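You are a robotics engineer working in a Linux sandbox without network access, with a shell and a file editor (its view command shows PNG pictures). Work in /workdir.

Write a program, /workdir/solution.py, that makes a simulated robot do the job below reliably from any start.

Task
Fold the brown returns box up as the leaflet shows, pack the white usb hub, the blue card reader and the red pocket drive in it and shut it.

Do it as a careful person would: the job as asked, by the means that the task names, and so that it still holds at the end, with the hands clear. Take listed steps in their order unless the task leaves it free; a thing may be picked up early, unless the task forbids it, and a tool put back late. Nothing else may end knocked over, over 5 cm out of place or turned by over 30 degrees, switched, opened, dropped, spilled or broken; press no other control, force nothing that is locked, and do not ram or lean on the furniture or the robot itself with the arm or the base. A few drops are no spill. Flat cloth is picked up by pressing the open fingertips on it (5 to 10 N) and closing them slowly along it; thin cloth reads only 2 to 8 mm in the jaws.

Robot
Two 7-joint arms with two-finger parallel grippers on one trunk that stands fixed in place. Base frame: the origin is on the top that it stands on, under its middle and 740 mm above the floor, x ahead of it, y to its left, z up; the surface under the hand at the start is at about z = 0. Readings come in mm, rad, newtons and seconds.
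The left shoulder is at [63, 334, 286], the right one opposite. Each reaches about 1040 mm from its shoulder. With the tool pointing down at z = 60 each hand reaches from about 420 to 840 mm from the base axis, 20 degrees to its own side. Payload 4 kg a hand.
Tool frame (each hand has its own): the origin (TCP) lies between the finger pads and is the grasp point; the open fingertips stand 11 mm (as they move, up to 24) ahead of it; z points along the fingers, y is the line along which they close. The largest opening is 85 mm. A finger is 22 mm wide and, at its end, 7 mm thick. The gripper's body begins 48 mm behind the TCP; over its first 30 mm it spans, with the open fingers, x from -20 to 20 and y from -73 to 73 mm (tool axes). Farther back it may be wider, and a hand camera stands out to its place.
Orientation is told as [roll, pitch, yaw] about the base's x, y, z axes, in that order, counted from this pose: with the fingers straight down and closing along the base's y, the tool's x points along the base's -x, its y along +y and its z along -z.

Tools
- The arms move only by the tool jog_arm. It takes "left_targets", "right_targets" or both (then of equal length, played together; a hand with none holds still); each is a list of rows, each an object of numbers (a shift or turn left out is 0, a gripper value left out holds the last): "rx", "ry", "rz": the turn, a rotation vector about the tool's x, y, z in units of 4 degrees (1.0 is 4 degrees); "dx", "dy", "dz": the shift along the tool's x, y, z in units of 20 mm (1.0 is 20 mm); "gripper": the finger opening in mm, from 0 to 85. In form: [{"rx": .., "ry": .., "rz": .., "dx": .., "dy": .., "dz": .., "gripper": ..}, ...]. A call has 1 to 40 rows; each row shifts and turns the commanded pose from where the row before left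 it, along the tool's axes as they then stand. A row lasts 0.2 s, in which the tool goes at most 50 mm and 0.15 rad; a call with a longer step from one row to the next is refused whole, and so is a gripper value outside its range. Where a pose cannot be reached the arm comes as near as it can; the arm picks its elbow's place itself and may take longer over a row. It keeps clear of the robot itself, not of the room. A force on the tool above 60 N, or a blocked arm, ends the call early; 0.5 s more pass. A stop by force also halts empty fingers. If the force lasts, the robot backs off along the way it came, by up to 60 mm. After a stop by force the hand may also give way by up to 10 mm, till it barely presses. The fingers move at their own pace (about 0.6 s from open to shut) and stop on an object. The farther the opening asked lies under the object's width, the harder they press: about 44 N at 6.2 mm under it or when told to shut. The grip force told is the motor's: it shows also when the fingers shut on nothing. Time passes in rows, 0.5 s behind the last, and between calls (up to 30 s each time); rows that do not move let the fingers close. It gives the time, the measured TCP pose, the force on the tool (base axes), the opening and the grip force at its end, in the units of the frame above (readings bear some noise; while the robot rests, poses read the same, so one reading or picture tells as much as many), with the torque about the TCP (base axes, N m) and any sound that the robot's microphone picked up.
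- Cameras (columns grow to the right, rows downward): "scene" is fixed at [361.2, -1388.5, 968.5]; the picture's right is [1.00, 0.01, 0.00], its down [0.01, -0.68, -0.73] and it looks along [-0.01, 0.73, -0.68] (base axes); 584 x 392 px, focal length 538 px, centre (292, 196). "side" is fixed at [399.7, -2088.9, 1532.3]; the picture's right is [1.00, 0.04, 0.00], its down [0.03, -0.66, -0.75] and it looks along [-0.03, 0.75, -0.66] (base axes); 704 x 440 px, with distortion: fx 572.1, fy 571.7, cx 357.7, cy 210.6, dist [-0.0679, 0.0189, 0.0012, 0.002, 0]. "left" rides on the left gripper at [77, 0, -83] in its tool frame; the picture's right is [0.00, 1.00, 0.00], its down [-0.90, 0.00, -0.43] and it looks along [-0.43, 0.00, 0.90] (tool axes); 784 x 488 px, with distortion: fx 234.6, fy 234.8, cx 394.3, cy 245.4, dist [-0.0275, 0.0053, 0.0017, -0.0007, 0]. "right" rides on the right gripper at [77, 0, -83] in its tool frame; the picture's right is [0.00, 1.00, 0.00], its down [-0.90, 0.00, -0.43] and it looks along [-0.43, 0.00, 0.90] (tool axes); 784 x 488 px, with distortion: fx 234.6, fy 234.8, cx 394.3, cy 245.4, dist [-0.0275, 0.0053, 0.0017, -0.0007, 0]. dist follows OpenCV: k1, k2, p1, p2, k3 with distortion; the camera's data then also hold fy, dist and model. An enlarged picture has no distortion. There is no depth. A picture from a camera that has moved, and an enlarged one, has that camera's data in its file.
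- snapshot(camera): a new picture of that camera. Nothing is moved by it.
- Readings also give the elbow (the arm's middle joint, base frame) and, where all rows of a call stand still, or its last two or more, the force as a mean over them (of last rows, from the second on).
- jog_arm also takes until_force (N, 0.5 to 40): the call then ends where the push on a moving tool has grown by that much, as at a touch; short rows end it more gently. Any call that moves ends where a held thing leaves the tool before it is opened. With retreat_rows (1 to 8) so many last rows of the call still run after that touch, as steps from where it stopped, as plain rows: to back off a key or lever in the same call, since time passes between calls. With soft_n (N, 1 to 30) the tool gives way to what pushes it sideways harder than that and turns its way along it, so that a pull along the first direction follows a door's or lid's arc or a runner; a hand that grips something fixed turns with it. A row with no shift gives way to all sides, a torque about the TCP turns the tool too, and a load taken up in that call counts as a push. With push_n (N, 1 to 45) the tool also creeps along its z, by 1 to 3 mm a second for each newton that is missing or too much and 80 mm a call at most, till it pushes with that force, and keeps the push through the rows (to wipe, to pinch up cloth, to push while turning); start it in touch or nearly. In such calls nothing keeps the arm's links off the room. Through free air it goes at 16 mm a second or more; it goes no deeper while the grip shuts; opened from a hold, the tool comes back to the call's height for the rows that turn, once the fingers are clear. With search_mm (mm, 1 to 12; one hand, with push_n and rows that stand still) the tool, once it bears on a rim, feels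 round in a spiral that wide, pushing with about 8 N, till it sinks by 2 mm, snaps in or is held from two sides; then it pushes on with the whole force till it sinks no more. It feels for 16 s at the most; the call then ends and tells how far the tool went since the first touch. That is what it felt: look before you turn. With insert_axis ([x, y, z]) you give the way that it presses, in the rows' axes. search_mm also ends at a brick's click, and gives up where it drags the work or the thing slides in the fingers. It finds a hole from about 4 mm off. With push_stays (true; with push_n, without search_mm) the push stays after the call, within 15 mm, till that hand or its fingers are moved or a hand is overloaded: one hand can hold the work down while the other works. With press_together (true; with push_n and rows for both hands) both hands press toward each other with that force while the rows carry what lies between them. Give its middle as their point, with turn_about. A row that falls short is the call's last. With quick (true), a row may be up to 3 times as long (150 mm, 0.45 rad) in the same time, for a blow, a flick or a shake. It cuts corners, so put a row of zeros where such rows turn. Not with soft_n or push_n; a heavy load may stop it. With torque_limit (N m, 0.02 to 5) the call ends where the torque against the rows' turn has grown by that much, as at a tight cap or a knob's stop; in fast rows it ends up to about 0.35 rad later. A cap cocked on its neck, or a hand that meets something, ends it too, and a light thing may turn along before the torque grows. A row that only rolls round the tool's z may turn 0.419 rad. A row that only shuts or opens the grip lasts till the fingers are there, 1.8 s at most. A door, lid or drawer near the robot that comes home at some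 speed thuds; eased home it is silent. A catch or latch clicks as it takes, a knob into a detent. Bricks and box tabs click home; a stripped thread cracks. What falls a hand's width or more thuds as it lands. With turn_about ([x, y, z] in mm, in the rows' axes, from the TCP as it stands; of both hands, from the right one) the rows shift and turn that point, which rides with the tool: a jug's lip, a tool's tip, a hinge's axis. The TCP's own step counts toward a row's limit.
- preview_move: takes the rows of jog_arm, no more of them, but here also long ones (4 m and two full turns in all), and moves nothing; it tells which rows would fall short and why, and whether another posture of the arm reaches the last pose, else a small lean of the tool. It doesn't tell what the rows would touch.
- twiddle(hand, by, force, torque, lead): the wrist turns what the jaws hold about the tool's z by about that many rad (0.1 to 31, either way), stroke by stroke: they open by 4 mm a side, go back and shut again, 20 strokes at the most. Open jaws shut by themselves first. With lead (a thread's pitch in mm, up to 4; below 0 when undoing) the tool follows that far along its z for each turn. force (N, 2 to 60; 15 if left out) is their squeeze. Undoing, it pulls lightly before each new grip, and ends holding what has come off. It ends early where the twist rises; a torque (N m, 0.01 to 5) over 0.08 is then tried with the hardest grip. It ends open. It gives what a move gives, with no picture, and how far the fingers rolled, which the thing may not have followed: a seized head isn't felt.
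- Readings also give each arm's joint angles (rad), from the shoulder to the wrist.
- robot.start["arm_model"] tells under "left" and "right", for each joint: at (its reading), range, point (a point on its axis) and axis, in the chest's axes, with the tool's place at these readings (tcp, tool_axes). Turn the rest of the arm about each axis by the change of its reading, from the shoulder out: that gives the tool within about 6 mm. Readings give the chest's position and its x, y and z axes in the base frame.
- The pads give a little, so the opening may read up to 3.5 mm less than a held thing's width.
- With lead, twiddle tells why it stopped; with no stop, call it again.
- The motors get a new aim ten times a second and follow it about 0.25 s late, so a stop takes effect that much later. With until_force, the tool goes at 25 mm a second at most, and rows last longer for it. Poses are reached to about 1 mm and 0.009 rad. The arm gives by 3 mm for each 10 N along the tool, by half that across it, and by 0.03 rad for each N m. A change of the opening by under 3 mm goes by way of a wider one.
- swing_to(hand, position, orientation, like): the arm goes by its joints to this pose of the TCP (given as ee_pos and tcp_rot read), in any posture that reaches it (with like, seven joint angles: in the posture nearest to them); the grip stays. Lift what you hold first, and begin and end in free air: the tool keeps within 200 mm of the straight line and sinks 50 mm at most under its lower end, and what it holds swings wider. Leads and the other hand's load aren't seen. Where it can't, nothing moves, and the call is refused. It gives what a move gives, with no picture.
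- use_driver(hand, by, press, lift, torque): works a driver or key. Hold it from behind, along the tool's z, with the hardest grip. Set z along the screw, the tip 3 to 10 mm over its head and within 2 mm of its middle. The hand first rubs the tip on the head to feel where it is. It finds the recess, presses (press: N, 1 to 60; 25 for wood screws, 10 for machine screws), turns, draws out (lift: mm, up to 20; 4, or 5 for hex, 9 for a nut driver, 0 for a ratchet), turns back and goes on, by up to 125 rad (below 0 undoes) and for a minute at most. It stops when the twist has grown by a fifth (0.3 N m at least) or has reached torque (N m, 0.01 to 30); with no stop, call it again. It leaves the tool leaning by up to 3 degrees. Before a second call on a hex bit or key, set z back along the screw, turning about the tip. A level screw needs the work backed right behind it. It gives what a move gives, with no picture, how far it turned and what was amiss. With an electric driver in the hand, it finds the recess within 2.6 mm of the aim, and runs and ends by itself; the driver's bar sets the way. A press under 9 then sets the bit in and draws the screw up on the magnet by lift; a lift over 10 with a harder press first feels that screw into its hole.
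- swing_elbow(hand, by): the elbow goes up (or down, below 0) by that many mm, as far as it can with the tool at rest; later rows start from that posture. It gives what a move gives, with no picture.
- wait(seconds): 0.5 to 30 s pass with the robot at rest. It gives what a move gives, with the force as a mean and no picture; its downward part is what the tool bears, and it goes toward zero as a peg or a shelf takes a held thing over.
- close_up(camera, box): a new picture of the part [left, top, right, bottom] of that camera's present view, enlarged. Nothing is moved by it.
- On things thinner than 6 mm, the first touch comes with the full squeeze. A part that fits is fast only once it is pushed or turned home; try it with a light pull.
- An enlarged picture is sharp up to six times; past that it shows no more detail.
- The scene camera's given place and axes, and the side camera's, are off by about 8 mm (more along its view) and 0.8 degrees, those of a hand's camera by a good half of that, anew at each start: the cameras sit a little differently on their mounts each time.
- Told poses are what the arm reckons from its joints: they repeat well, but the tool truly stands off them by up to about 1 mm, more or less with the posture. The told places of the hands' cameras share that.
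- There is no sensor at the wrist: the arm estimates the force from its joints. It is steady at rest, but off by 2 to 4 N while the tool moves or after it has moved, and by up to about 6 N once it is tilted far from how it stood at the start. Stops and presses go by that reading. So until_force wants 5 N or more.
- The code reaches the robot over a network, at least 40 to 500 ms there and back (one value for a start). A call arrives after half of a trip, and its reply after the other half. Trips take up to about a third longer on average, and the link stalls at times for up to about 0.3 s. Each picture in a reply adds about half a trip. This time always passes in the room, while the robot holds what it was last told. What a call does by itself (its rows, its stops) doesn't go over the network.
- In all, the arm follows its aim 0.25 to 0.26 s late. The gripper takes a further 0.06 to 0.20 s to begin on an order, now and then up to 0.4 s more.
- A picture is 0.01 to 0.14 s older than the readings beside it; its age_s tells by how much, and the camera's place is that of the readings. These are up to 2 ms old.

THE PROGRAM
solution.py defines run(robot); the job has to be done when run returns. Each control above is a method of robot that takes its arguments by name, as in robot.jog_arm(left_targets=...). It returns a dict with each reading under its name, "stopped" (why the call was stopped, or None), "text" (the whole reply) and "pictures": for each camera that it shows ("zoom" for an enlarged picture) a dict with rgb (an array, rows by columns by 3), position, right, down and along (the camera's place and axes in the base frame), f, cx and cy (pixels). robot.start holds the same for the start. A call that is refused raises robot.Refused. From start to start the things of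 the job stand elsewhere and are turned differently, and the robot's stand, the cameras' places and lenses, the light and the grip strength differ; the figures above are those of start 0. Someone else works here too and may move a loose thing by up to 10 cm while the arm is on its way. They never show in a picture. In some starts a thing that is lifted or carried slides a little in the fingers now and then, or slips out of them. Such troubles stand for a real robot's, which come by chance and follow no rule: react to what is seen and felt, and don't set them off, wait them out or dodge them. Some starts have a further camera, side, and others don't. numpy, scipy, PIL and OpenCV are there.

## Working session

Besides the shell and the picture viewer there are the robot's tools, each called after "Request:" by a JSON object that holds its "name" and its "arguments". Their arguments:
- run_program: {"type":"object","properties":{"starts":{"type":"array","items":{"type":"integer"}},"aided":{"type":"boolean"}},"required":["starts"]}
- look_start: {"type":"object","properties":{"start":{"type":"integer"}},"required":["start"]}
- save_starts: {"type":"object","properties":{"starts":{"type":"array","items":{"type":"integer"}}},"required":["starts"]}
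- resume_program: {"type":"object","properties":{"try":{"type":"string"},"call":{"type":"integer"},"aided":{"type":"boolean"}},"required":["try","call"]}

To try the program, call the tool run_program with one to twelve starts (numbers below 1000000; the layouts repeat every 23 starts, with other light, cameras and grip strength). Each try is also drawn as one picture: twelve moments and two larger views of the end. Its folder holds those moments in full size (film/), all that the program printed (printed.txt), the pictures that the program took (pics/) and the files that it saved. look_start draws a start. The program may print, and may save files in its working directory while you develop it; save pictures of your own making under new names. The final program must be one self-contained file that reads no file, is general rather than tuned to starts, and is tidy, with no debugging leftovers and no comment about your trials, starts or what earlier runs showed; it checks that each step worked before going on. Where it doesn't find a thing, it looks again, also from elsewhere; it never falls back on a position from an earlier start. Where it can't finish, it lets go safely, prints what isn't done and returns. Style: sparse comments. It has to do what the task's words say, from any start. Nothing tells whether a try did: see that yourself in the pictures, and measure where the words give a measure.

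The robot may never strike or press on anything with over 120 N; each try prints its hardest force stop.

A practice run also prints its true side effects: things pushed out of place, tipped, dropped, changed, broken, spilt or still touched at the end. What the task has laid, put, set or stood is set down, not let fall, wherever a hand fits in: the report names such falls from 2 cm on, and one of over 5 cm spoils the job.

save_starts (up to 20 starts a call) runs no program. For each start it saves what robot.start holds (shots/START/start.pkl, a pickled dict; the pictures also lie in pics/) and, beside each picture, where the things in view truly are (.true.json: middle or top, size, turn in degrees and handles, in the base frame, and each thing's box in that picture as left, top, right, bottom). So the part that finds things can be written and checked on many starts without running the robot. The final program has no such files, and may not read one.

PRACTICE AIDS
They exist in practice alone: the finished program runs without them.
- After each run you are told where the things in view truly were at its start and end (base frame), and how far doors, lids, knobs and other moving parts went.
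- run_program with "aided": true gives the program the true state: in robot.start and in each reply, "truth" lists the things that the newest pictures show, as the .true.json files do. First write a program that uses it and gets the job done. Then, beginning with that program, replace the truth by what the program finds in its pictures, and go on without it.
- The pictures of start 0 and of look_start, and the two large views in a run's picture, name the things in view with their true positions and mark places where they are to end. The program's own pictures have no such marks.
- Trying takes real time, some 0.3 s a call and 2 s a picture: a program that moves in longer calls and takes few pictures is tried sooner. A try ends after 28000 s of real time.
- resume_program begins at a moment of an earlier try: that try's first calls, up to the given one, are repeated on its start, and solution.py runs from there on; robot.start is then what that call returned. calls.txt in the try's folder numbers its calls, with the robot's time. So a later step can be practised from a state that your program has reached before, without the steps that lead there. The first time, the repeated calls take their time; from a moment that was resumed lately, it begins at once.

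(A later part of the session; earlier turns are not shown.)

```bash
cd /workdir; cat src/e_folds*
```

```text
def leaning(tilt, azimuth, spin=0):
    """Tool axes with the body leaning toward the azimuth; with no spin, the camera is on its upper side."""
    return turn(EZ, azimuth) @ turn(EY, tilt) @ rigid(TOOL_DOWN, (0, 0, 0)) @ turn(EZ, spin)


def touching(point, axes, toward, opening=0):
    """Pose in which the part of the fingertips that is farthest in the given direction lies at the point."""
    d = axes[:3, :3].T @ toward
    corner = np.where(np.abs(d[:2]) > .02, np.sign(d[:2]), 0) * (11, opening / 2 + 7)
    return shift(*point) @ axes @ shift(-corner[0], -corner[1], -tip(opening))


def crease_frame(name, along):
    """On the crease of the flat panel: x outward, z up."""
    _, point, out, _ = PANELS[name]
    place = np.where(out, point, along)
    return shift(*place, BOARD / 2) @ turn(EZ, np.degrees(np.arctan2(out[1], out[0])))


def presses(points):
    """Ways for shut fingers onto these points of the flat blank, and what speaks against each."""
    choices = [(0, 0, s) for s in range(0, 360, 90)] + [(t, a, 0) for t in (15, 30, 45) for a in range(0, 360, 30)] + \
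              [(30, a, 180) for a in range(0, 360, 30)]
    poses = [touching((*point, BOARD), leaning(*choice), -EZ) for choice in choices for point in points]
    return [[raised(T, 45) @ shift(z=-55), T] for T in poses], [c[0] / 3 + i for c in choices for i in range(len(points))]


def wall_grips(alongs, leans):
    """Ways onto the double front wall, and what speaks against each."""
    poses = [shift(along, -78.2, 54) @ turn(EY, lean) @ leaning(0, 0, spin) @ shift(z=8 + .25 * abs(lean))
             for along in alongs for lean in leans for spin in (0, 180)]
    return [[T @ shift(z=-75), T] for T in poses], [abs(T[0, 3]) / 15 for T in poses]


def item_grips(name):
    """Ways onto an item, and what speaks against each; the first six fit into the box."""
    (length, width, *_), ways, costs = ITEMS[name], [], []
    for off, lean, spin in product((0, 1, -1), (0, 20, -20, 40, -40, 55, -55), (0, 180)):
        T = touching((0, 0, 2.5), turn(EY, lean) @ leaning(0, 0, spin), -EZ, width)
        T[0, 3] = (T[2, 3] - 9) * np.tan(np.radians(lean)) + off * (length / 2 - 22)
        ways.append([raised(T, 35) @ shift(z=-55), T])
        costs.append(abs(lean) / 2.5 + 10 * abs(off))
    return np.array(ways), np.array(costs)


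class Scoop:
    """Poses, in a crease's frame, that raise a flat panel: one finger lifts its edge by friction, the other gets
    under it and pushes it round."""
    OPENING, LIFT = 40, 9.

    def __init__(self, length, spin, first, lean=15, outside=10):
        self.length, self.spin, self.first, self.lean, self.outside = length, spin, first, lean, outside
        self.half = self.OPENING / 2 + 3.5
        self.lifted = np.degrees(self.LIFT / length)
        self.roll = np.degrees((self.LIFT - 1.5) / (2 * self.half))

    def pose(self, angle, radius, finger, depth, yaw=0., roll=0., lean=0.):
        point = apply(turn(-EY, angle), (radius, 0, -BOARD / 2)) + EY * finger * self.first * self.half
        return shift(*point) @ turn(EY, lean) @ turn(EX, roll * self.first) @ turn(EZ, yaw * self.first) @ \
            shift(11, -finger * self.first * self.half, tip(self.OPENING) - depth) @ leaning(0, 0, self.spin)

    def at_edge(self, inset):
        return self.pose(0, self.length - inset, 1, 0, 5)

    def lift(self, inset):
        radius = self.length - inset
        way = [self.pose(self.lifted * t, radius, 1, 0, 5, self.roll * max(0, t * 1.2 - .2)) for t in (.17, .6, 1)]
        return way + [self.pose(self.lifted, radius, 1, 0, 0, self.roll),
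                      self.pose(self.lifted, radius, -1, self.LIFT - 1.5, -4, self.roll)]

    def push(self, angle, inset=0.):
        t = np.clip((angle - self.lifted) / 25, 0, 1)
        depth = np.interp(angle, (45, 70), (self.LIFT - 1.5, 13))
        if angle + self.lean >= 90:
            return self.pose(angle, self.length - depth, -1, 0, lean=self.lean)
        radius = self.length - inset * np.interp(angle, (25, 55), (1, 0))
        return self.pose(angle, radius, -1, depth, -4 * (1 - t), self.roll * (1 - t), self.lean * t)

    def angle(self, T):
        """How far the panel is round while the hand pushes it in this pose."""
        x, _, z = min((apply(T, (c, 0, tip(self.OPENING))) for c in (-11, 11)), key=lambda p: p[0])
        return np.degrees(np.arctan2(z, x) + BOARD / 2 / np.hypot(x, z))

    def outline(self, last):
        way = [self.at_edge(-self.outside), self.lift(0)[-1]] + [self.push(a) for a in (40, (40 + last) / 2, last)]
        return [raised(way[0], 110)] + way + [raised(way[-1], 90)]


class Fold:
    """A step that one hand does while the other holds the box; its poses are in the box's frame."""
    opening, hold_opening, force, costs, panels = Scoop.OPENING, 0, 30, 0., ()

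    def prepare(self, folds, variants, holds):
        """Keeps the holds that leave room for the panels and for the working hand."""
        self.folds, self.variants = dict(folds), variants
        self.ways = np.array([self.outline(v) for v in variants])
        self.costs = np.resize(self.costs, len(variants))
        holds, costs = map(np.array, holds)
        (A, r), (B, s) = placed_spheres(self.ways, self.opening), placed_spheres(holds, self.hold_opening)
        pairs = np.array([np.minimum(sphere_gap(B[:, -1], s, a.reshape(-1, 3), np.resize(r, a.size // 3)),
                                     sphere_gap(B[:, 0], s, a[[0, -1]].reshape(-1, 3), np.tile(r, 2))) for a in A])
        pairs = np.minimum(pairs - 8, panel_gap(B, s, PANELS, np.eye(4), folds).min(1))
        keep = pairs.max(0) > 3
        self.holds, self.hold_costs, self.pairs = holds[keep], costs[keep], pairs[:, keep]

    def take_hold(self, job, hand, way):
        job.pin(hand, way[-1], self.force)

    def let_go(self, job, hand):
        job.leave(hand)

    def done(self, folds):
        return folds[self.name] >= self.least


class EdgeFold(Fold):
    """Bends a panel well past its angle, since the crease springs back."""

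    def __init__(self, name, folds):
        self.name = name
        kind, s = (name, 0) if name == 'flap' else name
        self.length, alongs, self.last, self.most, self.pause, self.least, rest, points = {
            'side': (53.5, (20, -10), 145, 150, 20, 82, 88, [(-s * 30, y) for y in (30, 60, -30)]),
            'wing': (45, (229,), 153, 168, 10, 89, 92, [(-s * 40, 220), (-s * 60, 220), (-s * 30, 160), (-s * 30, 265)]),
            'flap': (43.8, (0, 30, -30), 120, 135, 2, 58, 68, [(0, 200), (0, 170), (40, 190), (-40, 190)])}[kind]
        self.result = {name: rest, **{('ear', s, e): -20 for e in (-1, 1) if kind == 'side'}}
        self.prepare(folds, [(crease_frame(name, along), Scoop(self.length, spin, first))
                             for along in alongs for spin in (0, 180) for first in (1, -1)], presses(points))

    def outline(self, variant):
        frame, scoop = variant
        return [frame @ T for T in scoop.outline(self.last)]

    def perform(self, job, hand, variant):
        crease, scoop = variant
        now, held = job.folds[self.name], job.pose(other(hand))[:2, 3]
        if now > self.least - 20:
            self.last = min(self.most, self.last + (self.result[self.name] - now) / .6)
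        aim = min(self.last, 135)
        frame = job.scoop(hand, job.box @ crease, scoop, now, aim)
        while aim < self.last + 25:
            dragged = shift(*job.pose(other(hand))[:2, 3] - held, frame[2, 3] - BOARD / 2) @ job.box @ crease
            lack = self.last - scoop.angle(inv(dragged) @ job.pose(hand))
            job.trace('angle', hand, self.last - lack, aim)
            if lack < 2:
                break
            aim += min(1.3 * lack, 14)
            job.move(hand, [frame @ scoop.push(aim)], pace=(2, .05))
        job.wait(self.pause)
        job.trace('waited', hand)
        job.move(hand, [frame @ scoop.push(a) for a in np.linspace(aim, self.result[self.name] - 10, 6)], pace=(8, .1))
        job.leave(hand)


class EarFold(Fold):
    opening, force, costs, last, least = 45, 18, (0, 4, 4), 145, 70

    def __init__(self, name, folds):
        self.name, self.result = name, {name: 85}
        _, s, e = name
        self.prepare(folds, [(spin, slant) for spin in (1, -1) for slant in (0, 15, -15)],
                     presses([(-s * 40, -e * 30), (0, 108), (0, 170), (0, 240), (0, -108), (0, -165)]))

    def way(self, variant, folds, angles):
        (spin, slant), (_, s, e) = variant, self.name
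        grip = turn(EZ, slant, (s * 131, e * 122, 0)) @ tool((s * (131 + tip(3)), e * 122, BOARD / 2), -s * EX, spin * EY)
        side = min(folds['side', s], 88)
        return [panel_frame(self.name, {('side', s): side, self.name: a}) @ grip for a in angles]

    def outline(self, variant):
        way = self.way(variant, self.folds, (-20, 30, 70, 105, self.last, 90))
        return [way[0] @ shift(z=-80)] + way + [way[-1] @ shift(z=-80)]

    def perform(self, job, hand, variant):
        angles = [*np.linspace(job.folds[self.name], self.last, 30), *range(self.last - 5, 84, -5)]
        way = [job.box @ T for T in self.way(variant, job.folds, angles)]
        job.move(hand, [way[0] @ shift(z=-40), way[0]], pace=(15, .1))
        job.clasp(hand, BOARD)
        job.move(hand, way[1:30], pace=(15, .1))
        job.trace('bent', hand)
        job.wait(6)
        job.move(hand, way[30:], pace=(15, .1))
        job.grip(hand, 25)
        job.move(hand, [way[-1] @ shift(z=-80)])


class FrontRaise(Fold):
    name, least, result = 'front', 30, {'front': 45, 'rim': 15, 'inner': 5}
    top = shift(0, 3) @ crease_frame('inner', 0)

    def __init__(self, folds):
        self.prepare(folds, [Scoop(55.2, spin, first, 5) for spin in (0, 180) for first in (1, -1)],
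                     presses([(0, 20), (0, 0), (0, 35)]))

    def raising(self, scoop, wall):
        P = self.top[:3, 3]
        return shift(*apply(crease_turn('front', wall), P) - P) @ self.top @ scoop.push(wall + 45)

    def outline(self, scoop):
        way = [self.top @ T for T in scoop.outline(45)[:4]] + [self.raising(scoop, a) for a in (45, 85, 20)]
        return way + [raised(way[-1], 70)]

    def perform(self, job, hand, scoop):
        job.scoop(hand, job.box @ self.top, scoop, 0, 45)
        job.move(hand, [job.box @ self.raising(scoop, a) for a in range(5, 86, 5)], pace=(7, .1))
        job.trace('up', hand)
        job.move(hand, [job.box @ self.raising(scoop, a) for a in range(80, 19, -10)], pace=(12, .1))
        job.leave(hand)


class FrontRoll(Fold):
    name, opening, force, last, result = 'rim', 0, 24, 155, {'front': 52, 'rim': 57, 'inner': 30}

    def __init__(self, folds):
        self.prepare(folds, [0, 180], presses([(0, 150), (0, 108), (0, 200), (0, 250)]))

    def rolling(self, spin, roll, front=90):
        rim = min(.8 * roll, 90)
        wall = panel_frame('inner', {'front': front, 'rim': rim, 'inner': roll - rim})
        axes = turn(-EX, np.interp(roll, (90, 160), (-5, 12))) @ leaning(0, -90, spin)
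        gap = 11 * abs(axes[:3, 0] @ wall[:3, 2])
        P = apply(wall, (0, -141.2 - np.interp(roll, (45, 90, 180), (34, 39, 44)), -gap))
        return shift(*P) @ axes @ shift(z=-tip(self.opening))

    def creasing(self, spin, roll):
        """Close to the two creases, where a push bends the outer one and spares the inner one."""
        wall = panel_frame('inner', {'front': 90, 'rim': .85 * roll, 'inner': .15 * roll})
        axes = turn(-EX, np.interp(roll, (50, 110), (-5, 24))) @ leaning(0, -90, spin)
        return touching(apply(wall, (0, -151.2, 0)), axes, wall[:3, 2])

    def outline(self, spin):
        way = [shift(0, -45) @ self.rolling(spin, 15, 30), self.rolling(spin, 15, 30)]
        way += [self.creasing(spin, 45), self.creasing(spin, 110), self.rolling(spin, self.last)]
        return [raised(way[0], 70)] + way + [shift(0, 15, 100) @ way[-1]]

    def perform(self, job, hand, spin):
        job.move(hand, [job.box @ T for T in self.outline(spin)[1:3]])
        job.move(hand, [job.box @ self.rolling(spin, *a) for a in np.linspace((15, 30), (28, 90), 8)], pace=(7, .1))
        job.move(hand, [job.box @ self.creasing(spin, 28)], pace=(5, .1))
        for roll in (45, 60, 75, 90, 100, 110, 110):
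            give = job.aim[hand][:3, 3] - job.pose(hand)[:3, 3]
            job.move(hand, [shift(*give) @ job.box @ self.creasing(spin, roll)], pace=(2, .04))
            if job.force(hand)[2] > 32:
                break
        job.trace('creased', hand)
        job.wait(6)
        job.move(hand, [job.box @ self.rolling(spin, a) for a in range(115, self.last + 1, 5)], pace=(4, .1))
        job.trace('rolled', hand)
        job.wait(3)
        job.move(hand, [job.box @ shift(0, 15, z) @ self.rolling(spin, self.last) for z in (10, 100)], pace=(12, .1))

    def done(self, folds):
        return folds['rim'] + folds['inner'] > 70


class FrontPinch(Fold):
    name, opening, force, result = 'inner', 85, 24, {'front': 90, 'rim': 82, 'inner': 98}
    # the outer fingertip's y and z, the opening, the lean
    RAISE = [(-140, 36, 85, 30), (-115, 36, 85, 30), (-98, 45, 85, 30), (-82, 48, 85, 35)]
    CLOSE = [(-82, 48, width, 35) for width in (74, 63, 52, 40)]
    DOWN = [(-82, 42, 40, 18), (-82, 38, 40, 0), (-82, 29, 35, 0), (-82, 20, 29, 0), (-82, 9, 26, 0)]
    SHUT = [(-85, 13, 28, -7), (-85, 13, 20, -5), (-84, 13, 14, -2), (-83, 13, 0, 0), (-83, 13, 0, 3), (-83, 13, 0, 0)]

    def __init__(self, folds):
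        self.prepare(folds, [0, 180], presses([(0, 150), (0, 200), (0, 250)]))

    def astride(self, spin, y, z, opening, lean):
        width = max(opening, 9)
        return shift(0, y, z) @ turn(EX, lean) @ shift(0, width / 2, tip(width)) @ leaning(0, 0, spin)

    def outline(self, spin):
        way = [self.astride(spin, *step) for step in (self.RAISE[0], self.RAISE[-1], self.DOWN[1], self.SHUT[0])]
        return [raised(way[0], 80)] + way + [raised(way[-1], 110)]

    def perform(self, job, hand, spin):
        clicks = job.clicks
        for steps, pace in (self.RAISE[:1], 20), (self.RAISE, 6), (self.CLOSE, 5), (self.DOWN, 4), (self.SHUT, 4):
            job.move(hand, [job.box @ self.astride(spin, *s) for s in steps], [s[2] for s in steps], pace=(pace, .04))
            job.trace('pinch', hand)
        job.wait(2)
        width = job.opening(hand)
        job.trace('pinched', hand)
        job.grip(hand, min(85, width + 18))
        job.move(hand, [job.box @ self.astride(spin, -83, 70, 0, 0)], pace=(12, .1))
        if width < 14 and job.clicks == clicks:
            job.grip(hand, 0)
            job.touch(hand, job.box @ touching((0, -77, 56), leaning(0, 0, spin), -EZ))
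            job.press(hand, 15, stays=False)
            job.trace('seated', hand)
        job.move(hand, [job.box @ self.outline(spin)[-1]])

    def done(self, folds):
        return folds['front'] > 84 and folds['rim'] + folds['inner'] > 170


class LidRaise(Fold):
    name, hold_opening, result = 'back', 30, {'back': 45, 'lid': 17}

    def __init__(self, folds):
        self.prepare(folds, [(crease_frame('back', along), Scoop(207.8, spin, first, outside=32))
                             for along in (0, 45, -45) for spin in (0, 180) for first in (1, -1)],
                     wall_grips((0, 45, -45), (0, 25, -25, 45, -45)))

    def pushing(self, variant, lid):
        frame, scoop = variant
        return raised(frame, 53.1) @ Scoop(153.2, scoop.spin, scoop.first).push(90 + lid)

    def outline(self, variant):
        frame, scoop = variant
        way = [frame @ T for T in scoop.outline(90)[:-1]] + [self.pushing(variant, 30)]
        return way + [shift(0, 45, 70) @ frame @ scoop.push(50)]

    def take_hold(self, job, hand, way):
        job.move(hand, way[1:])
        job.clasp(hand, 9.5)

    def let_go(self, job, hand):
        job.grip(hand, self.hold_opening)
        job.move(hand, [job.aim[hand] @ shift(z=-85)])

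    def perform(self, job, hand, variant):
        crease, scoop = variant
        job.scoop(hand, job.box @ crease, scoop, 0, 50, preload=4)
        way = [crease @ scoop.push(a, 2) for a in range(53, 91, 3)] + [self.pushing(variant, a) for a in range(3, 31, 3)]
        job.move(hand, [job.box @ T for T in way], pace=(10, .05))
        job.trace('up', hand)
        job.wait(10)
        job.move(hand, [job.box @ T for T in way[::-2] + [shift(0, 45, z) @ way[0] for z in (0, 70)]], pace=(20, .1))

    def done(self, folds):
        return folds['back'] + folds['lid'] > 50


class LidShut(Fold):
    """One hand pushes the lid down; the other first keeps the box from sliding, then guides the flap in."""
    name, result = 'lid', {'back': 88, 'lid': 93, 'flap': 86}

    def __init__(self, folds):
        stops = [touching((0, -84, 35), turn(EY, roll) @ leaning(tilt, -90, spin), EY)
                 for tilt in (22, 32) for roll in (0, 20, -20) for spin in (0, 180)]
        self.prepare(folds, [(spin, lean) for spin in (0, 180) for lean in (10, 25)],
                     ([[shift(0, -25, 70) @ T, shift(0, 26, 35) @ T, T] for T in stops], np.zeros(len(stops))))

    def pushing(self, variant, total):
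        spin, lean = variant
        lid = np.interp(total, (0, 76, 124, 200), (0, 22, 34, 110))
        frame = panel_frame('lid', {'back': total - lid, 'lid': lid})
        axes = leaning(np.interp(total, (60, 170), (lean + 10, lean - 5)), 90, spin)
        radius = np.interp(total, (90, 125, 135, 157), (128, 110, 110, 70))
        return touching(apply(frame, (0, 134.6 + radius, 0)), axes, frame[:3, 2], self.opening)

    def outline(self, variant):
        way = [self.pushing(variant, total) for total in (45, 90, 124, 150, 180)]
        return [raised(way[0], 70)] + way + [raised(way[-1], 90)]

    def take_hold(self, job, hand, way):
        job.move(hand, [shift(*job.box[:3, 1] * -20) @ way[-1], way[-1]], pace=(10, .1))

    def perform(self, job, hand, variant):
        guide, stop = other(hand), job.aim[other(hand)]

        def lead(places, pace):
            job.move(guide, [shift(*job.box[:3, :3] @ (0, y + 84, z - 35)) @ stop for y, z in places], pace=(pace, .1))
            job.trace(places[-1], guide)

        job.move(hand, [job.box @ self.pushing(variant, a) for a in np.linspace(45, 158, 30)], pace=(12, .05))
        job.trace('hooked', hand)
        lead([(-112, 45), (-112, 80)], 10)
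        lead([(-85, 79), (-72, 77), (-60, 74)], 4)
        job.press(hand, 10)
        job.trace('pressed', hand)
        lead([(-58, 69), (-54, 69)], 2)
        lead([(-95, 72)], 5)
        job.aim[hand] = job.pose(hand)
        for _ in range(3):
            job.press(hand, 12)
            job.trace('shut', hand)
        job.wait(5)
        job.move(hand, [raised(job.aim[hand], 90)], pace=(8, .1))

    def done(self, folds):
        return folds['back'] + folds['lid'] > 177


def leaflet_steps():
    makers = [partial(EdgeFold, ('side', s)) for s in (1, -1)]
    makers += [partial(EarFold, ('ear', s, e)) for e in (-1, 1) for s in (1, -1)]
    makers += [FrontRaise, FrontRoll, FrontPinch]
    makers += [partial(EdgeFold, name) for name in (('wing', 1), ('wing', -1), 'flap')] + [LidRaise, LidShut]
    folds, steps = dict(FLAT), []
    for make in makers:
        steps.append(make(folds))
        folds.update(steps[-1].result)
    return steps
```

```bash
cd /workdir; cat src/f_plan* src/h_job*
```

```text
MIDDLE = np.array([0., 60., 0.])


def placed(frames, points):
    return points @ frames[..., :3, :3].swapaxes(-1, -2) + frames[..., None, :3, 3]


class Planner(Cell):
    """Finds where the box has to lie for the hands to get at it, and how it gets there."""

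    def team(self, fold, box, enough=99):
        """Best choice for a fold: margin, working hand, variant, its joint angles, the hold and its joint angles."""
        top, best = -99, (-99,)
        for hand in HANDS:
            Q, margin = self.rate(hand, box @ fold.ways, fold.opening)
            some = np.argsort(np.resize(fold.costs, len(Q)) - margin)[:8]
            some = some[margin[some] > 0]
            variant = some % len(fold.ways)
            bound = np.minimum(margin[some, None], fold.pairs[variant])
            price = fold.costs[variant, None] + fold.hold_costs
            order = np.argsort(-(bound - price).max(0, initial=-99), kind='stable')
            for batch in np.array_split(order, 1 + len(order) // 40):
                if best[0] > enough or (bound - price)[:, batch].max(initial=-99) <= top:
                    break
                H, room = self.rate(other(hand), box @ fold.holds[batch], fold.hold_opening)
                holds = np.resize(batch, len(H))
                least = np.minimum(bound[:, holds], room)
                hope = (least - price[:, holds]).max(0)
                for j in np.argsort(-hope)[:30]:
                    if hope[j] <= top or room[j] <= 0 or best[0] > enough:
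                        break
                    gaps = [self.mutual(hand, Q[some][:, ends], fold.opening, H[j, k], fold.hold_opening).min(1)
                            for ends, k in ((slice(None), -1), ([0, -1], 0), ([-2], -2))]
                    gap = np.minimum(least[:, j], np.min(gaps, 0) - 8)
                    merit = gap - price[:, holds[j]] - np.maximum(0, 12 - gap)
                    k = np.argmax(merit)
                    if merit[k] > top and gap[k] > 0:
                        top, best = merit[k], (gap[k], hand, variant[k], Q[some[k]], fold.holds[holds[j]], H[j])
        return best

    def stand_gap(self, P):
        gaps = [segment_distance(P, a, b) - size for a, b, size in MAST]
        return np.min(gaps + [np.linalg.norm(P[..., :2] - arm.base[:2], axis=-1) - 60 for arm in self.arms.values()], 0)

    def box_gap(self, boxes, points, overhang=0, slips_under=False):
        """Least gap between the box in these places and what is around it; flat card slips under the robot."""
        P = placed(boxes, points)
        stand = np.maximum(self.stand_gap(P), np.where(slips_under & (points[:, 2] < 2), 21, -99))
        return np.min([leaflet_distance(P, self.leaflet), stand, self.wall[1] - P[..., :2] @ self.wall[0],
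                       self.table_gap(P) + overhang], (0, -1))

    def distance(self, a, b):
        return np.linalg.norm(apply(a, MIDDLE) - apply(b, MIDDLE)) + 150 * apart(a, b)[1]

    def spread(self, start, folds):
        """Places all over the table, the last being the start; the cost of the way to each, and its forerunner."""
        frame, half = self.table
        axes = [np.arange(130 - h, h - 129, 20.) for h in half] + [np.arange(0, 360, 7.5)]
        grid = np.stack(np.meshgrid(*axes, indexing='ij'), -1)
        x, y, yaw = grid.reshape(-1, 3).T
        places = np.tile(np.eye(4), (len(x), 1, 1))
        places[:, :3, :3], places[:, 0, 3], places[:, 1, 3] = Rot.from_euler('z', yaw[:, None], True).as_matrix(), x, y
        places = np.concatenate([frame @ places @ shift(*-MIDDLE), [start]])
        points = outline_points(folds)
        gap = np.concatenate([self.box_gap(part, points, 90, True) for part in np.array_split(places, 100)])
        toll = 1 + (np.maximum(0, 32 - gap) / 10) ** 3
        index, edges = np.arange(len(x)).reshape(grid.shape[:3]), []
        for step in list(product((-1, 0, 1), repeat=3))[14:]:
            inside = tuple(slice(max(0, -d), n - max(0, d)) for d, n in zip(step[:2], index.shape))
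            a, b = index[inside].ravel(), np.roll(index, np.negative(step), (0, 1, 2))[inside].ravel()
            edges.append((a, b, 20 * np.linalg.norm(step) * np.maximum(toll[a], toll[b])))
        near = np.linalg.norm(placed(places[:-1], np.array([(0, -150, 0), (0, 280, 0)])) -
                              apply(start, [(0, -150, 0), (0, 280, 0)]), axis=-1).max(1)
        first = np.argsort(near)[:20]
        edges.append((first * 0 + len(x), first, 1 + near[first] * toll[first]))
        a, b, weight = map(np.concatenate, zip(*edges))
        return places, *dijkstra(coo_matrix((weight, (a, b)), (len(places),) * 2).tocsr(), False, len(x), True)

    def box_path(self, start, goal, folds):
        """A clear way for the box, in steps of 30 mm or less."""
        places, _, before = self.spread(start, folds)
        i = np.argmin(np.linalg.norm((places - goal)[:, :2] * (200, 200, 0, 1), axis=(1, 2)))
        path, points = [goal], outline_points(folds)
        while i >= 0:
            path.insert(0, places[i])
            i = before[i]
        gap = self.box_gap(np.array(path), points, 90, True)
        way, i = [start], 0
        while i < len(path) - 1:
            for j in range(len(path) - 1, i, -1):
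                steps = 1 + int(self.distance(path[i], path[j]) / 30)
                part = np.array(between(path[i] @ shift(*MIDDLE), path[j] @ shift(*MIDDLE), steps)) @ shift(*-MIDDLE)
                along = np.interp(np.linspace(i, j, steps + 1)[1:], range(len(gap)), gap)
                if (self.box_gap(part, points, 90, True) > np.minimum(along - 4, 28)).all():
                    break
            way, i = way + list(part), j
        return np.array(way)

    def place_for(self, steps, start):
        """A place near the start that suits many of the next steps, and their number."""
        places, costs, _ = self.spread(start, steps[0].folds)
        some = np.nonzero(costs < 6000)[0]
        some = np.random.default_rng(0).permutation(some[self.box_gap(places[some], outline_points(steps[0].folds)) > 12])
        outlines, best = [outline_points(fold.folds) for fold in steps], (-np.inf,)

        def rating(i):
            least, result = 35, (-np.inf,)
            for count, (fold, points) in enumerate(zip(steps, outlines), 1):
                least = min(least, self.team(fold, places[i], 22)[0] if self.box_gap(places[i], points) > 12 else 0)
                if least < 4:
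                    break
                result = max(result, (250 * count + np.interp(least, (4, 12, 22), (-900, 0, 300)) - costs[i] / 2, i, count))
            return result

        for begin in range(0, len(some), 500):
            best = max(best, *map(rating, some[begin:begin + 500]))
            if best[0] > -np.inf:
                break
        if best[0] == -np.inf:
            raise Failed('no place where the hands can fold the %s' % (steps[0].name,))
        tried = set(some[:begin + 500])
        while True:
            near = np.linalg.norm((places[some] - places[best[1]])[:, :2] * (150, 150, 0, 1), axis=(1, 2))
            fresh = set(some[np.argsort(near)[:20]]) - tried
            if not fresh:
                return places[best[1]], best[2]
            best, tried = max(best, *map(rating, fresh)), tried | fresh

    def plan(self, steps):
        """The box's place for each step."""
        places = [self.box]
        while len(places) <= len(steps):
            place, count = self.place_for(steps[len(places) - 1:], places[-1])
            places += [place] * count
        return places[1:]


class Job(Eyes):
    def pin(self, hand, T, force):
        """Holds the card down with shut fingers, which would creep aside if the arm's give were not allowed for."""
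        self.touch(hand, T)
        z = T[:3, 2]
        soft = .3 + .8 * (1 - z[2] ** 2)
        force = min(force, 17 / soft)
        self.move(hand, [shift(*.8 * force * (.8 * z[2] * z * (1, 1, 0) - soft * EZ)) @ self.aim[hand]], pace=(3, .1))
        while self.press(hand, force):
            force -= 5
            if force < 12:
                raise Failed('the %s hand cannot hold the card down' % hand)

    def clasp(self, hand, width):
        held = self.grip(hand, 0)
        self.trace('clasp', hand)
        if not max(width - 6, .8) < held < width + 5:
            raise Failed('the %s hand holds %.0f mm in place of %.0f' % (hand, held, width))

    def scoop(self, hand, frame, scoop, first, last, preload=6):
        """Pushes a panel round from the first angle to the last; tells its crease's frame as it was felt."""
        frame = raised(frame, self.touch(hand, frame @ scoop.at_edge(-scoop.outside)))
        if first > scoop.lifted + 3:
            first, lag = max(first - 10, scoop.lifted), 3
            self.move(hand, [frame @ shift(15) @ scoop.push(first), frame @ scoop.push(first, lag)], pace=(8, .1))
        else:
            first, inset, lag = scoop.lifted, 0, 0
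            self.move(hand, [raised(frame @ scoop.at_edge(-scoop.outside), .3), raised(frame @ scoop.at_edge(0), -.5)],
                      pace=(3, .1))
            while lag < preload:
                inset += preload + 1.5 - lag
                if inset > preload + 16:
                    raise Failed('the %s hand feels no edge' % hand)
                self.move(hand, [raised(frame @ scoop.at_edge(inset), -2)], pace=(2.5, .1))
                lag = frame[:3, 0] @ (self.pose(hand)[:3, 3] - self.aim[hand][:3, 3])
            self.trace('edge', hand, inset, lag)
            frame = frame @ shift(lag - inset)
            self.move(hand, [frame @ T for T in scoop.lift(lag)], pace=(2, .03))
        self.move(hand, [frame @ scoop.push(a, lag) for a in np.linspace(first, last, 2 + int((last - first) / 5))[1:]],
                  pace=(6, .05))
        return frame

    def make(self, fold):
        margin, *choice = self.team(fold, self.box)
        if margin <= 0:
            raise Failed('the hands cannot get at the box where it lies')
        hand, i, Q, hold, H = choice
        holder = other(hand)
        self.trace('team', None, margin, hand, i, hold[-1][:3, 3], hold[-1][:3, 2] * 10)
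        self.travel_both({hand: (self.box @ fold.ways[i, 0], Q[0]), holder: (self.box @ hold[0], H[0])})
        self.grip(hand, fold.opening)
        self.grip(holder, fold.hold_opening)
        self.glance(holder)
        seen = self.glance(hand)
        fold.take_hold(self, holder, self.box @ hold)
        self.box = self.glance(hand) @ inv(seen) @ self.box
        self.expected = fold.result
        fold.perform(self, hand, fold.variants[i])
        fold.let_go(self, holder)

    def retreat(self):
        for hand in sorted(HANDS, key=lambda h: self.asked[h] == 0 and self.opening(h) < 1):
            self.aim[hand] = self.pose(hand)
            if self.aim[hand][2, 3] < 130:
                if self.asked[hand] == 0 and self.opening(hand) > 1:
                    self.attempt(hand, [self.aim[hand]], min(85, self.opening(hand) + 18))
                self.attempt(hand, [raised(self.aim[hand], 130 - self.aim[hand][2, 3])], pace=(12, .1))

    def handles(self):
        """Ways to take hold of the box, the opening for them, and the thickness between the fingers."""
        if self.folds['inner'] > 80:
            return wall_grips((0, 45, -45), (0, 25, -25))[0], 35, 9.5
        walls = [s for s in (1, -1) if self.folds['side', s] > 80]
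        if walls:
            poses = [panel_frame(('side', s), self.folds) @ turn(EZ, lean, (s * 150, y, 0)) @
                     tool((s * 158, y, BOARD / 2), -s * EX, spin * EY)
                     for s in walls for y in (0, 35, -35) for lean in (0, 20, -20) for spin in (1, -1)]
            return [[T @ shift(z=-75), T] for T in poses], 35, BOARD
        poses = [touching((0, y, BOARD), leaning(0, 0, spin), -EZ, 85) for y in (40, -30, -120, 110, 200)
                 for spin in range(0, 360, 45)]
        return [[raised(T, 110), T] for T in poses], 85, 0

    def slide(self, path):
        """Slides the box along as much of the path as one hand can go."""
        handles, opening, thickness = self.handles()
        for count in sorted({len(path) * k // 6 for k in range(1, 7)} - {0, 1}, reverse=True):
            ways = np.array([[path[0] @ over, *(path[:count] @ at), path[count - 1] @ over] for over, at in handles])
            best = self.choose(ways, opening, costs=[np.linalg.norm(at[:2, 3] - MIDDLE[:2]) / 30 for _, at in handles])
            if best:
                break
        else:
            raise Failed('no hand can slide the box')
        _, hand, i, Q = best
        self.trace('slide', None, hand, count, len(path), best[0])
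        self.begin(hand, ways[i, 0], Q, opening, placed(path[:count], outline_points(self.folds)).reshape(-1, 3) + 60 * EZ)
        self.glance(hand)
        if thickness:
            self.move(hand, ways[i, 1:2])
            self.clasp(hand, thickness)
            self.move(hand, ways[i, 2:-1], pace=(20, .1), holding=True)
            self.grip(hand, opening)
        else:
            self.touch(hand, ways[i, 1])
            self.press(hand, 12, stays=False)
            self.move(hand, ways[i, 2:-1], pace=(10, .05), push_n=12)
        self.relocate(path[count - 1])
        self.move(hand, ways[i, -1:])
        self.overlook()

    def carrying(self, name, start, goal, box, folds):
        """The best way for a hand to take an item from the start to the goal, as choose tells it, and the way."""
        width, ends = ITEMS[name][1], [goal, goal @ turn(EZ, 180)]
        grips, prices = (part[:6 if max(start[2, 3], goal[2, 3]) > 1 else None] for part in item_grips(name))
        takes = np.concatenate([T @ grips for T in (start, *ends)])
        fits = np.array([self.rate(hand, takes, width + 22)[1].reshape(3, -1).max(0) for hand in HANDS])
        fits = np.minimum(fits, panel_gap(*placed_spheres(takes, width + 22), PANELS, box, folds).min(1)).reshape(2, 3, -1)
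        fits = np.minimum(fits[:, :1], fits[:, 1:]).max(0)
        outline = apply(box, outline_points(folds))
        tall, t, ways, costs = outline[outline[:, 2] > 10], np.linspace(0, 1, 13), [], []
        for (k, end), (bulge, high) in product(enumerate(ends), [(b, 0) for b in (0, 130, -130, 260, -260)] + [(0, 1)]):
            aside = np.cross(unit(end[:3, 3] - start[:3, 3] + 1e-3), EZ) * bulge
            path = [shift(*aside * np.sin(np.pi * u)) @ T for u, T in zip(t, [start] + between(start, end, 12))]
            near = [tall[np.linalg.norm(tall[:, :2] - T[:2, 3], axis=1) < 150, 2] for T in path]
            heights = [max(z.max() * (high and 0 < u < 1) + 35, 75) if len(z) else 30 for z, u in zip(near, t)]
            path = list(map(raised, path, heights))
            edge = self.table_gap(np.array(path)[:, :3, 3])
            for i in np.argsort(prices - fits[k] + 99 * (fits[k] < 3))[:5]:
                if fits[k, i] > 3 and edge.min() > min(edge[0], edge[-1], 45) - 3:
                    ways.append([*(start @ grips[i]), *(path @ grips[i, 1]), *(end @ grips[i, ::-1])])
                    costs.append(abs(bulge) / 25 + 40 * high + prices[i] + apart(start, end)[1])
        if ways:
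            ways, costs = np.array(ways), np.array(costs)
            clear = panel_gap(*placed_spheres(ways[:, 2:-2], width), PANELS, box, folds, fingers=True).min(1) > 3
            best = clear.any() and self.choose(ways[clear], width + 22, costs=costs[clear])
            if best:
                return *best, ways[clear][best[2]]

    def set_down(self, hand, over, T):
        """Lowers what the hand holds, and tries a little to the side where it meets something too early."""
        for aside in (0, 7, -7, 14, -14, 0):
            along = shift(*unit(T[:3, 0] * (1, 1, 0)) * aside)
            self.move(hand, [along @ over], holding=True)
            stopped = self.attempt(hand, [along @ raised(T, -3)], pace=(4, .1), holding=True, until_force=5)
            self.trace('down', hand, aside, stopped and stopped[:40])
            if self.pose(hand)[2, 3] < T[2, 3] + 11 or 'left the tool' in (stopped or ''):
                return
            self.move(hand, [along @ over], holding=True)
        raise Failed('there is no room to set the item down')

    def transfer(self, name, goal):
        width, before = ITEMS[name][1], self.items[name]
        _, hand, _, Q, way = self.carrying(name, before, goal, self.box, self.folds)
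        self.trace('transfer', None, name, hand, before[:2, 3], goal[:2, 3])
        self.begin(hand, way[0], Q, width + 22)
        if not self.spot(name, hand):
            return
        way[:3] = self.items[name] @ inv(before) @ way[:3]
        self.move(hand, [way[0], raised(way[1], 25)])
        if self.attempt(hand, way[1:2], pace=(5, .1), until_force=8):
            raise Failed('the %s hand met something beside the %s' % (hand, name))
        self.clasp(hand, width)
        in_hand = inv(self.aim[hand]) @ self.items[name]
        try:
            self.move(hand, way[2:-2], pace=(22, .12), holding=True)
            self.glance(hand)
            self.set_down(hand, way[-3], way[-2])
        except Failed as trouble:
            print('Trouble:', trouble)
            if self.opening(hand) > width - 6:
                passed = np.argmin([apart(T, self.pose(hand))[0] for T in way[2:-2]])
                self.move(hand, way[2 + passed:1:-1], pace=(22, .12), holding=True)
                self.set_down(hand, way[2], way[1])
        self.items[name] = raised(flat(*numbers(self.aim[hand] @ in_hand)), goal[2, 3])
        self.grip(hand, width + 10)
        self.leave(hand, 35)
        self.spot(name, hand)
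        if np.linalg.norm(self.items[name][:2, 3] - goal[:2, 3]) > 25 or all(map(self.packed, ITEMS)):
            self.overlook()

    def swept(self, places, folds, fold=None):
        """Points of the table under the box in these places, and under the hand that makes the fold in the last."""
        edge = np.concatenate([apply(panel_frame(name, folds), part[:, 0]) for name, part in CARD])
        points = [placed(places, MIDDLE + k * (edge - MIDDLE)).reshape(-1, 3) for k in (1, .7, .4)]
        if fold:
            C, r = placed_spheres(places[-1] @ fold.ways, fold.opening)
            points += [(C + r[:, None] * apply(turn(EZ, a), EX))[C[..., 2] < r + 25] for a in range(0, 360, 45)]
        return np.concatenate(points)[:, :2]

    def coming(self, steps, places):
        """Points of the table that will be needed once the box is in the first of the places."""
        points = []
        for fold, place, after in zip(steps, places, places[1:] + places[-1:]):
            points.append(self.swept(place[None], fold.folds, fold))
            if after is not place:
                folds = {**fold.folds, **fold.result}
                points.append(self.swept(self.box_path(place, after, folds), folds))
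        return np.concatenate(points)

    def set_aside(self, name, now, later, box, folds):
        """Takes an item clear of the points needed now; if possible, also of those needed later, and to a spot from
        which it can be packed into the box."""
        frame, half = self.table
        goals = np.array([flat(*p[:2], yaw_of(frame) + yaw) for p in spots(frame, half, 20) for yaw in (0, 90)])
        P = placed(goals, footprint(name))
        others = np.concatenate([apply(T, footprint(n)) for n, T in self.items.items() if n != name])
        free = np.min([cKDTree(now).query(P[..., :2])[0] - 18, cKDTree(others).query(P)[0] - 35, self.table_gap(P) - 15,
                       leaflet_distance(P, self.leaflet) - 45, self.stand_gap(P) - 25], (0, 2))
        goals, P, free = goals[free > 0], P[free > 0], free[free > 0]
        upright = (goals[:, None, None] @ item_grips(name)[0][:2]).reshape(-1, 2, 4, 4)
        ease = np.max([self.rate(hand, upright, 70, swivels=(0,))[1].reshape(-1, 2) for hand in HANDS], (0, 2))
        lasting, middle = cKDTree(np.vstack([now, later])).query(P[..., :2])[0].min(1), goals[:, :3, 3]
        merit = np.interp(lasting, (10, 18, 35), (0, 500, 700)) + np.interp(ease, (-9, 5, 30), (0, 600, 900)) + \
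            8 * np.minimum(free, 20) - np.linalg.norm(middle - self.items[name][:3, 3], axis=1)
        slot, tried, options = box @ shift(*ITEMS[name][3], BOARD), [np.linalg.norm(middle - self.items[name][:3, 3], axis=1)], []
        for i in np.argsort(-merit):
            if len(tried) < 50 and min(far[i] for far in tried) > 40 + len(tried):
                tried.append(np.linalg.norm(middle - middle[i], axis=1))
                there = self.carrying(name, self.items[name], goals[i], self.box, self.folds)
                if there:
                    onward = (self.carrying(name, goals[i], slot, box, folds) or [-99])[0]
                    options.append((merit[i] / 20 + there[0] + onward, i))
                    if min(there[0], onward) > 0:
                        break
        if not options:
            raise Failed('no spot for the %s' % name)
        self.transfer(name, goals[max(options)[1]])

    def bring(self, steps, places):
        """Clears the items out of the way and slides the box to its place for the first of the steps."""
        wanted = min(self.team(steps[0], places[0])[0] - 4, 15)
        for _ in range(14):
            off = self.distance(self.box, places[0])
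            there = off < 12 or off < 45 and self.team(steps[0], self.box)[0] > wanted
            path = self.box[None] if there else self.box_path(self.box, places[0], self.folds)
            now = self.swept(path, self.folds, steps[0])
            room = {name: cKDTree(now).query(apply(T, footprint(name))[:, :2])[0].min()
                    for name, T in self.items.items() if not self.packed(name)}
            if min(room.values(), default=99) < 10:
                self.set_aside(min(room, key=room.get), now, self.coming(steps, places), places[-1], steps[-1].folds)
            elif there:
                return
            else:
                self.slide(path)
        raise Failed('the box does not get to its place')

    def pack(self):
        for _ in range(10):
            name = next((name for name in ITEMS if not self.packed(name)), None)
            if name is None:
                return
            slot = self.box @ shift(*ITEMS[name][3], BOARD)
            if self.carrying(name, self.items[name], slot, self.box, self.folds):
                self.transfer(name, slot)
            else:
                under = self.swept(self.box[None], self.folds)
                self.set_aside(name, under, under, self.box, self.folds)
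        raise Failed('not all items are in the box')

    def work(self, steps, places):
        close_views = []
        for k, fold in enumerate(steps):
            for _ in range(5):
                try:
                    self.bring(steps[k:], places[k:])
                    close_views = close_views or self.calibrate((1, 1, .6, .6))
                    if fold is steps[-1]:
                        self.pack()
                    self.make(fold)
                except Failed as trouble:
                    print('Trouble:', trouble)
                    self.retreat()
                self.overlook()
                if fold.done(self.folds):
                    self.shunned = []
                    break
            else:
                raise Failed('the %s is not folded' % (fold.name,))


def run(robot):
    job, steps = Job(robot), leaflet_steps()
    try:
        job.survey()
        job.work(steps, job.plan(steps))
    except (Failed, robot.Refused) as trouble:
        with suppress(robot.Refused):
            job.retreat()
        print('The job is not done:', trouble)
        print('Not folded:', [fold.name for fold in steps if not fold.done(job.folds)])
        print('Not packed:', [name for name in ITEMS if not job.packed(name)])
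    else:
        print('The box is folded, packed and shut.')
```

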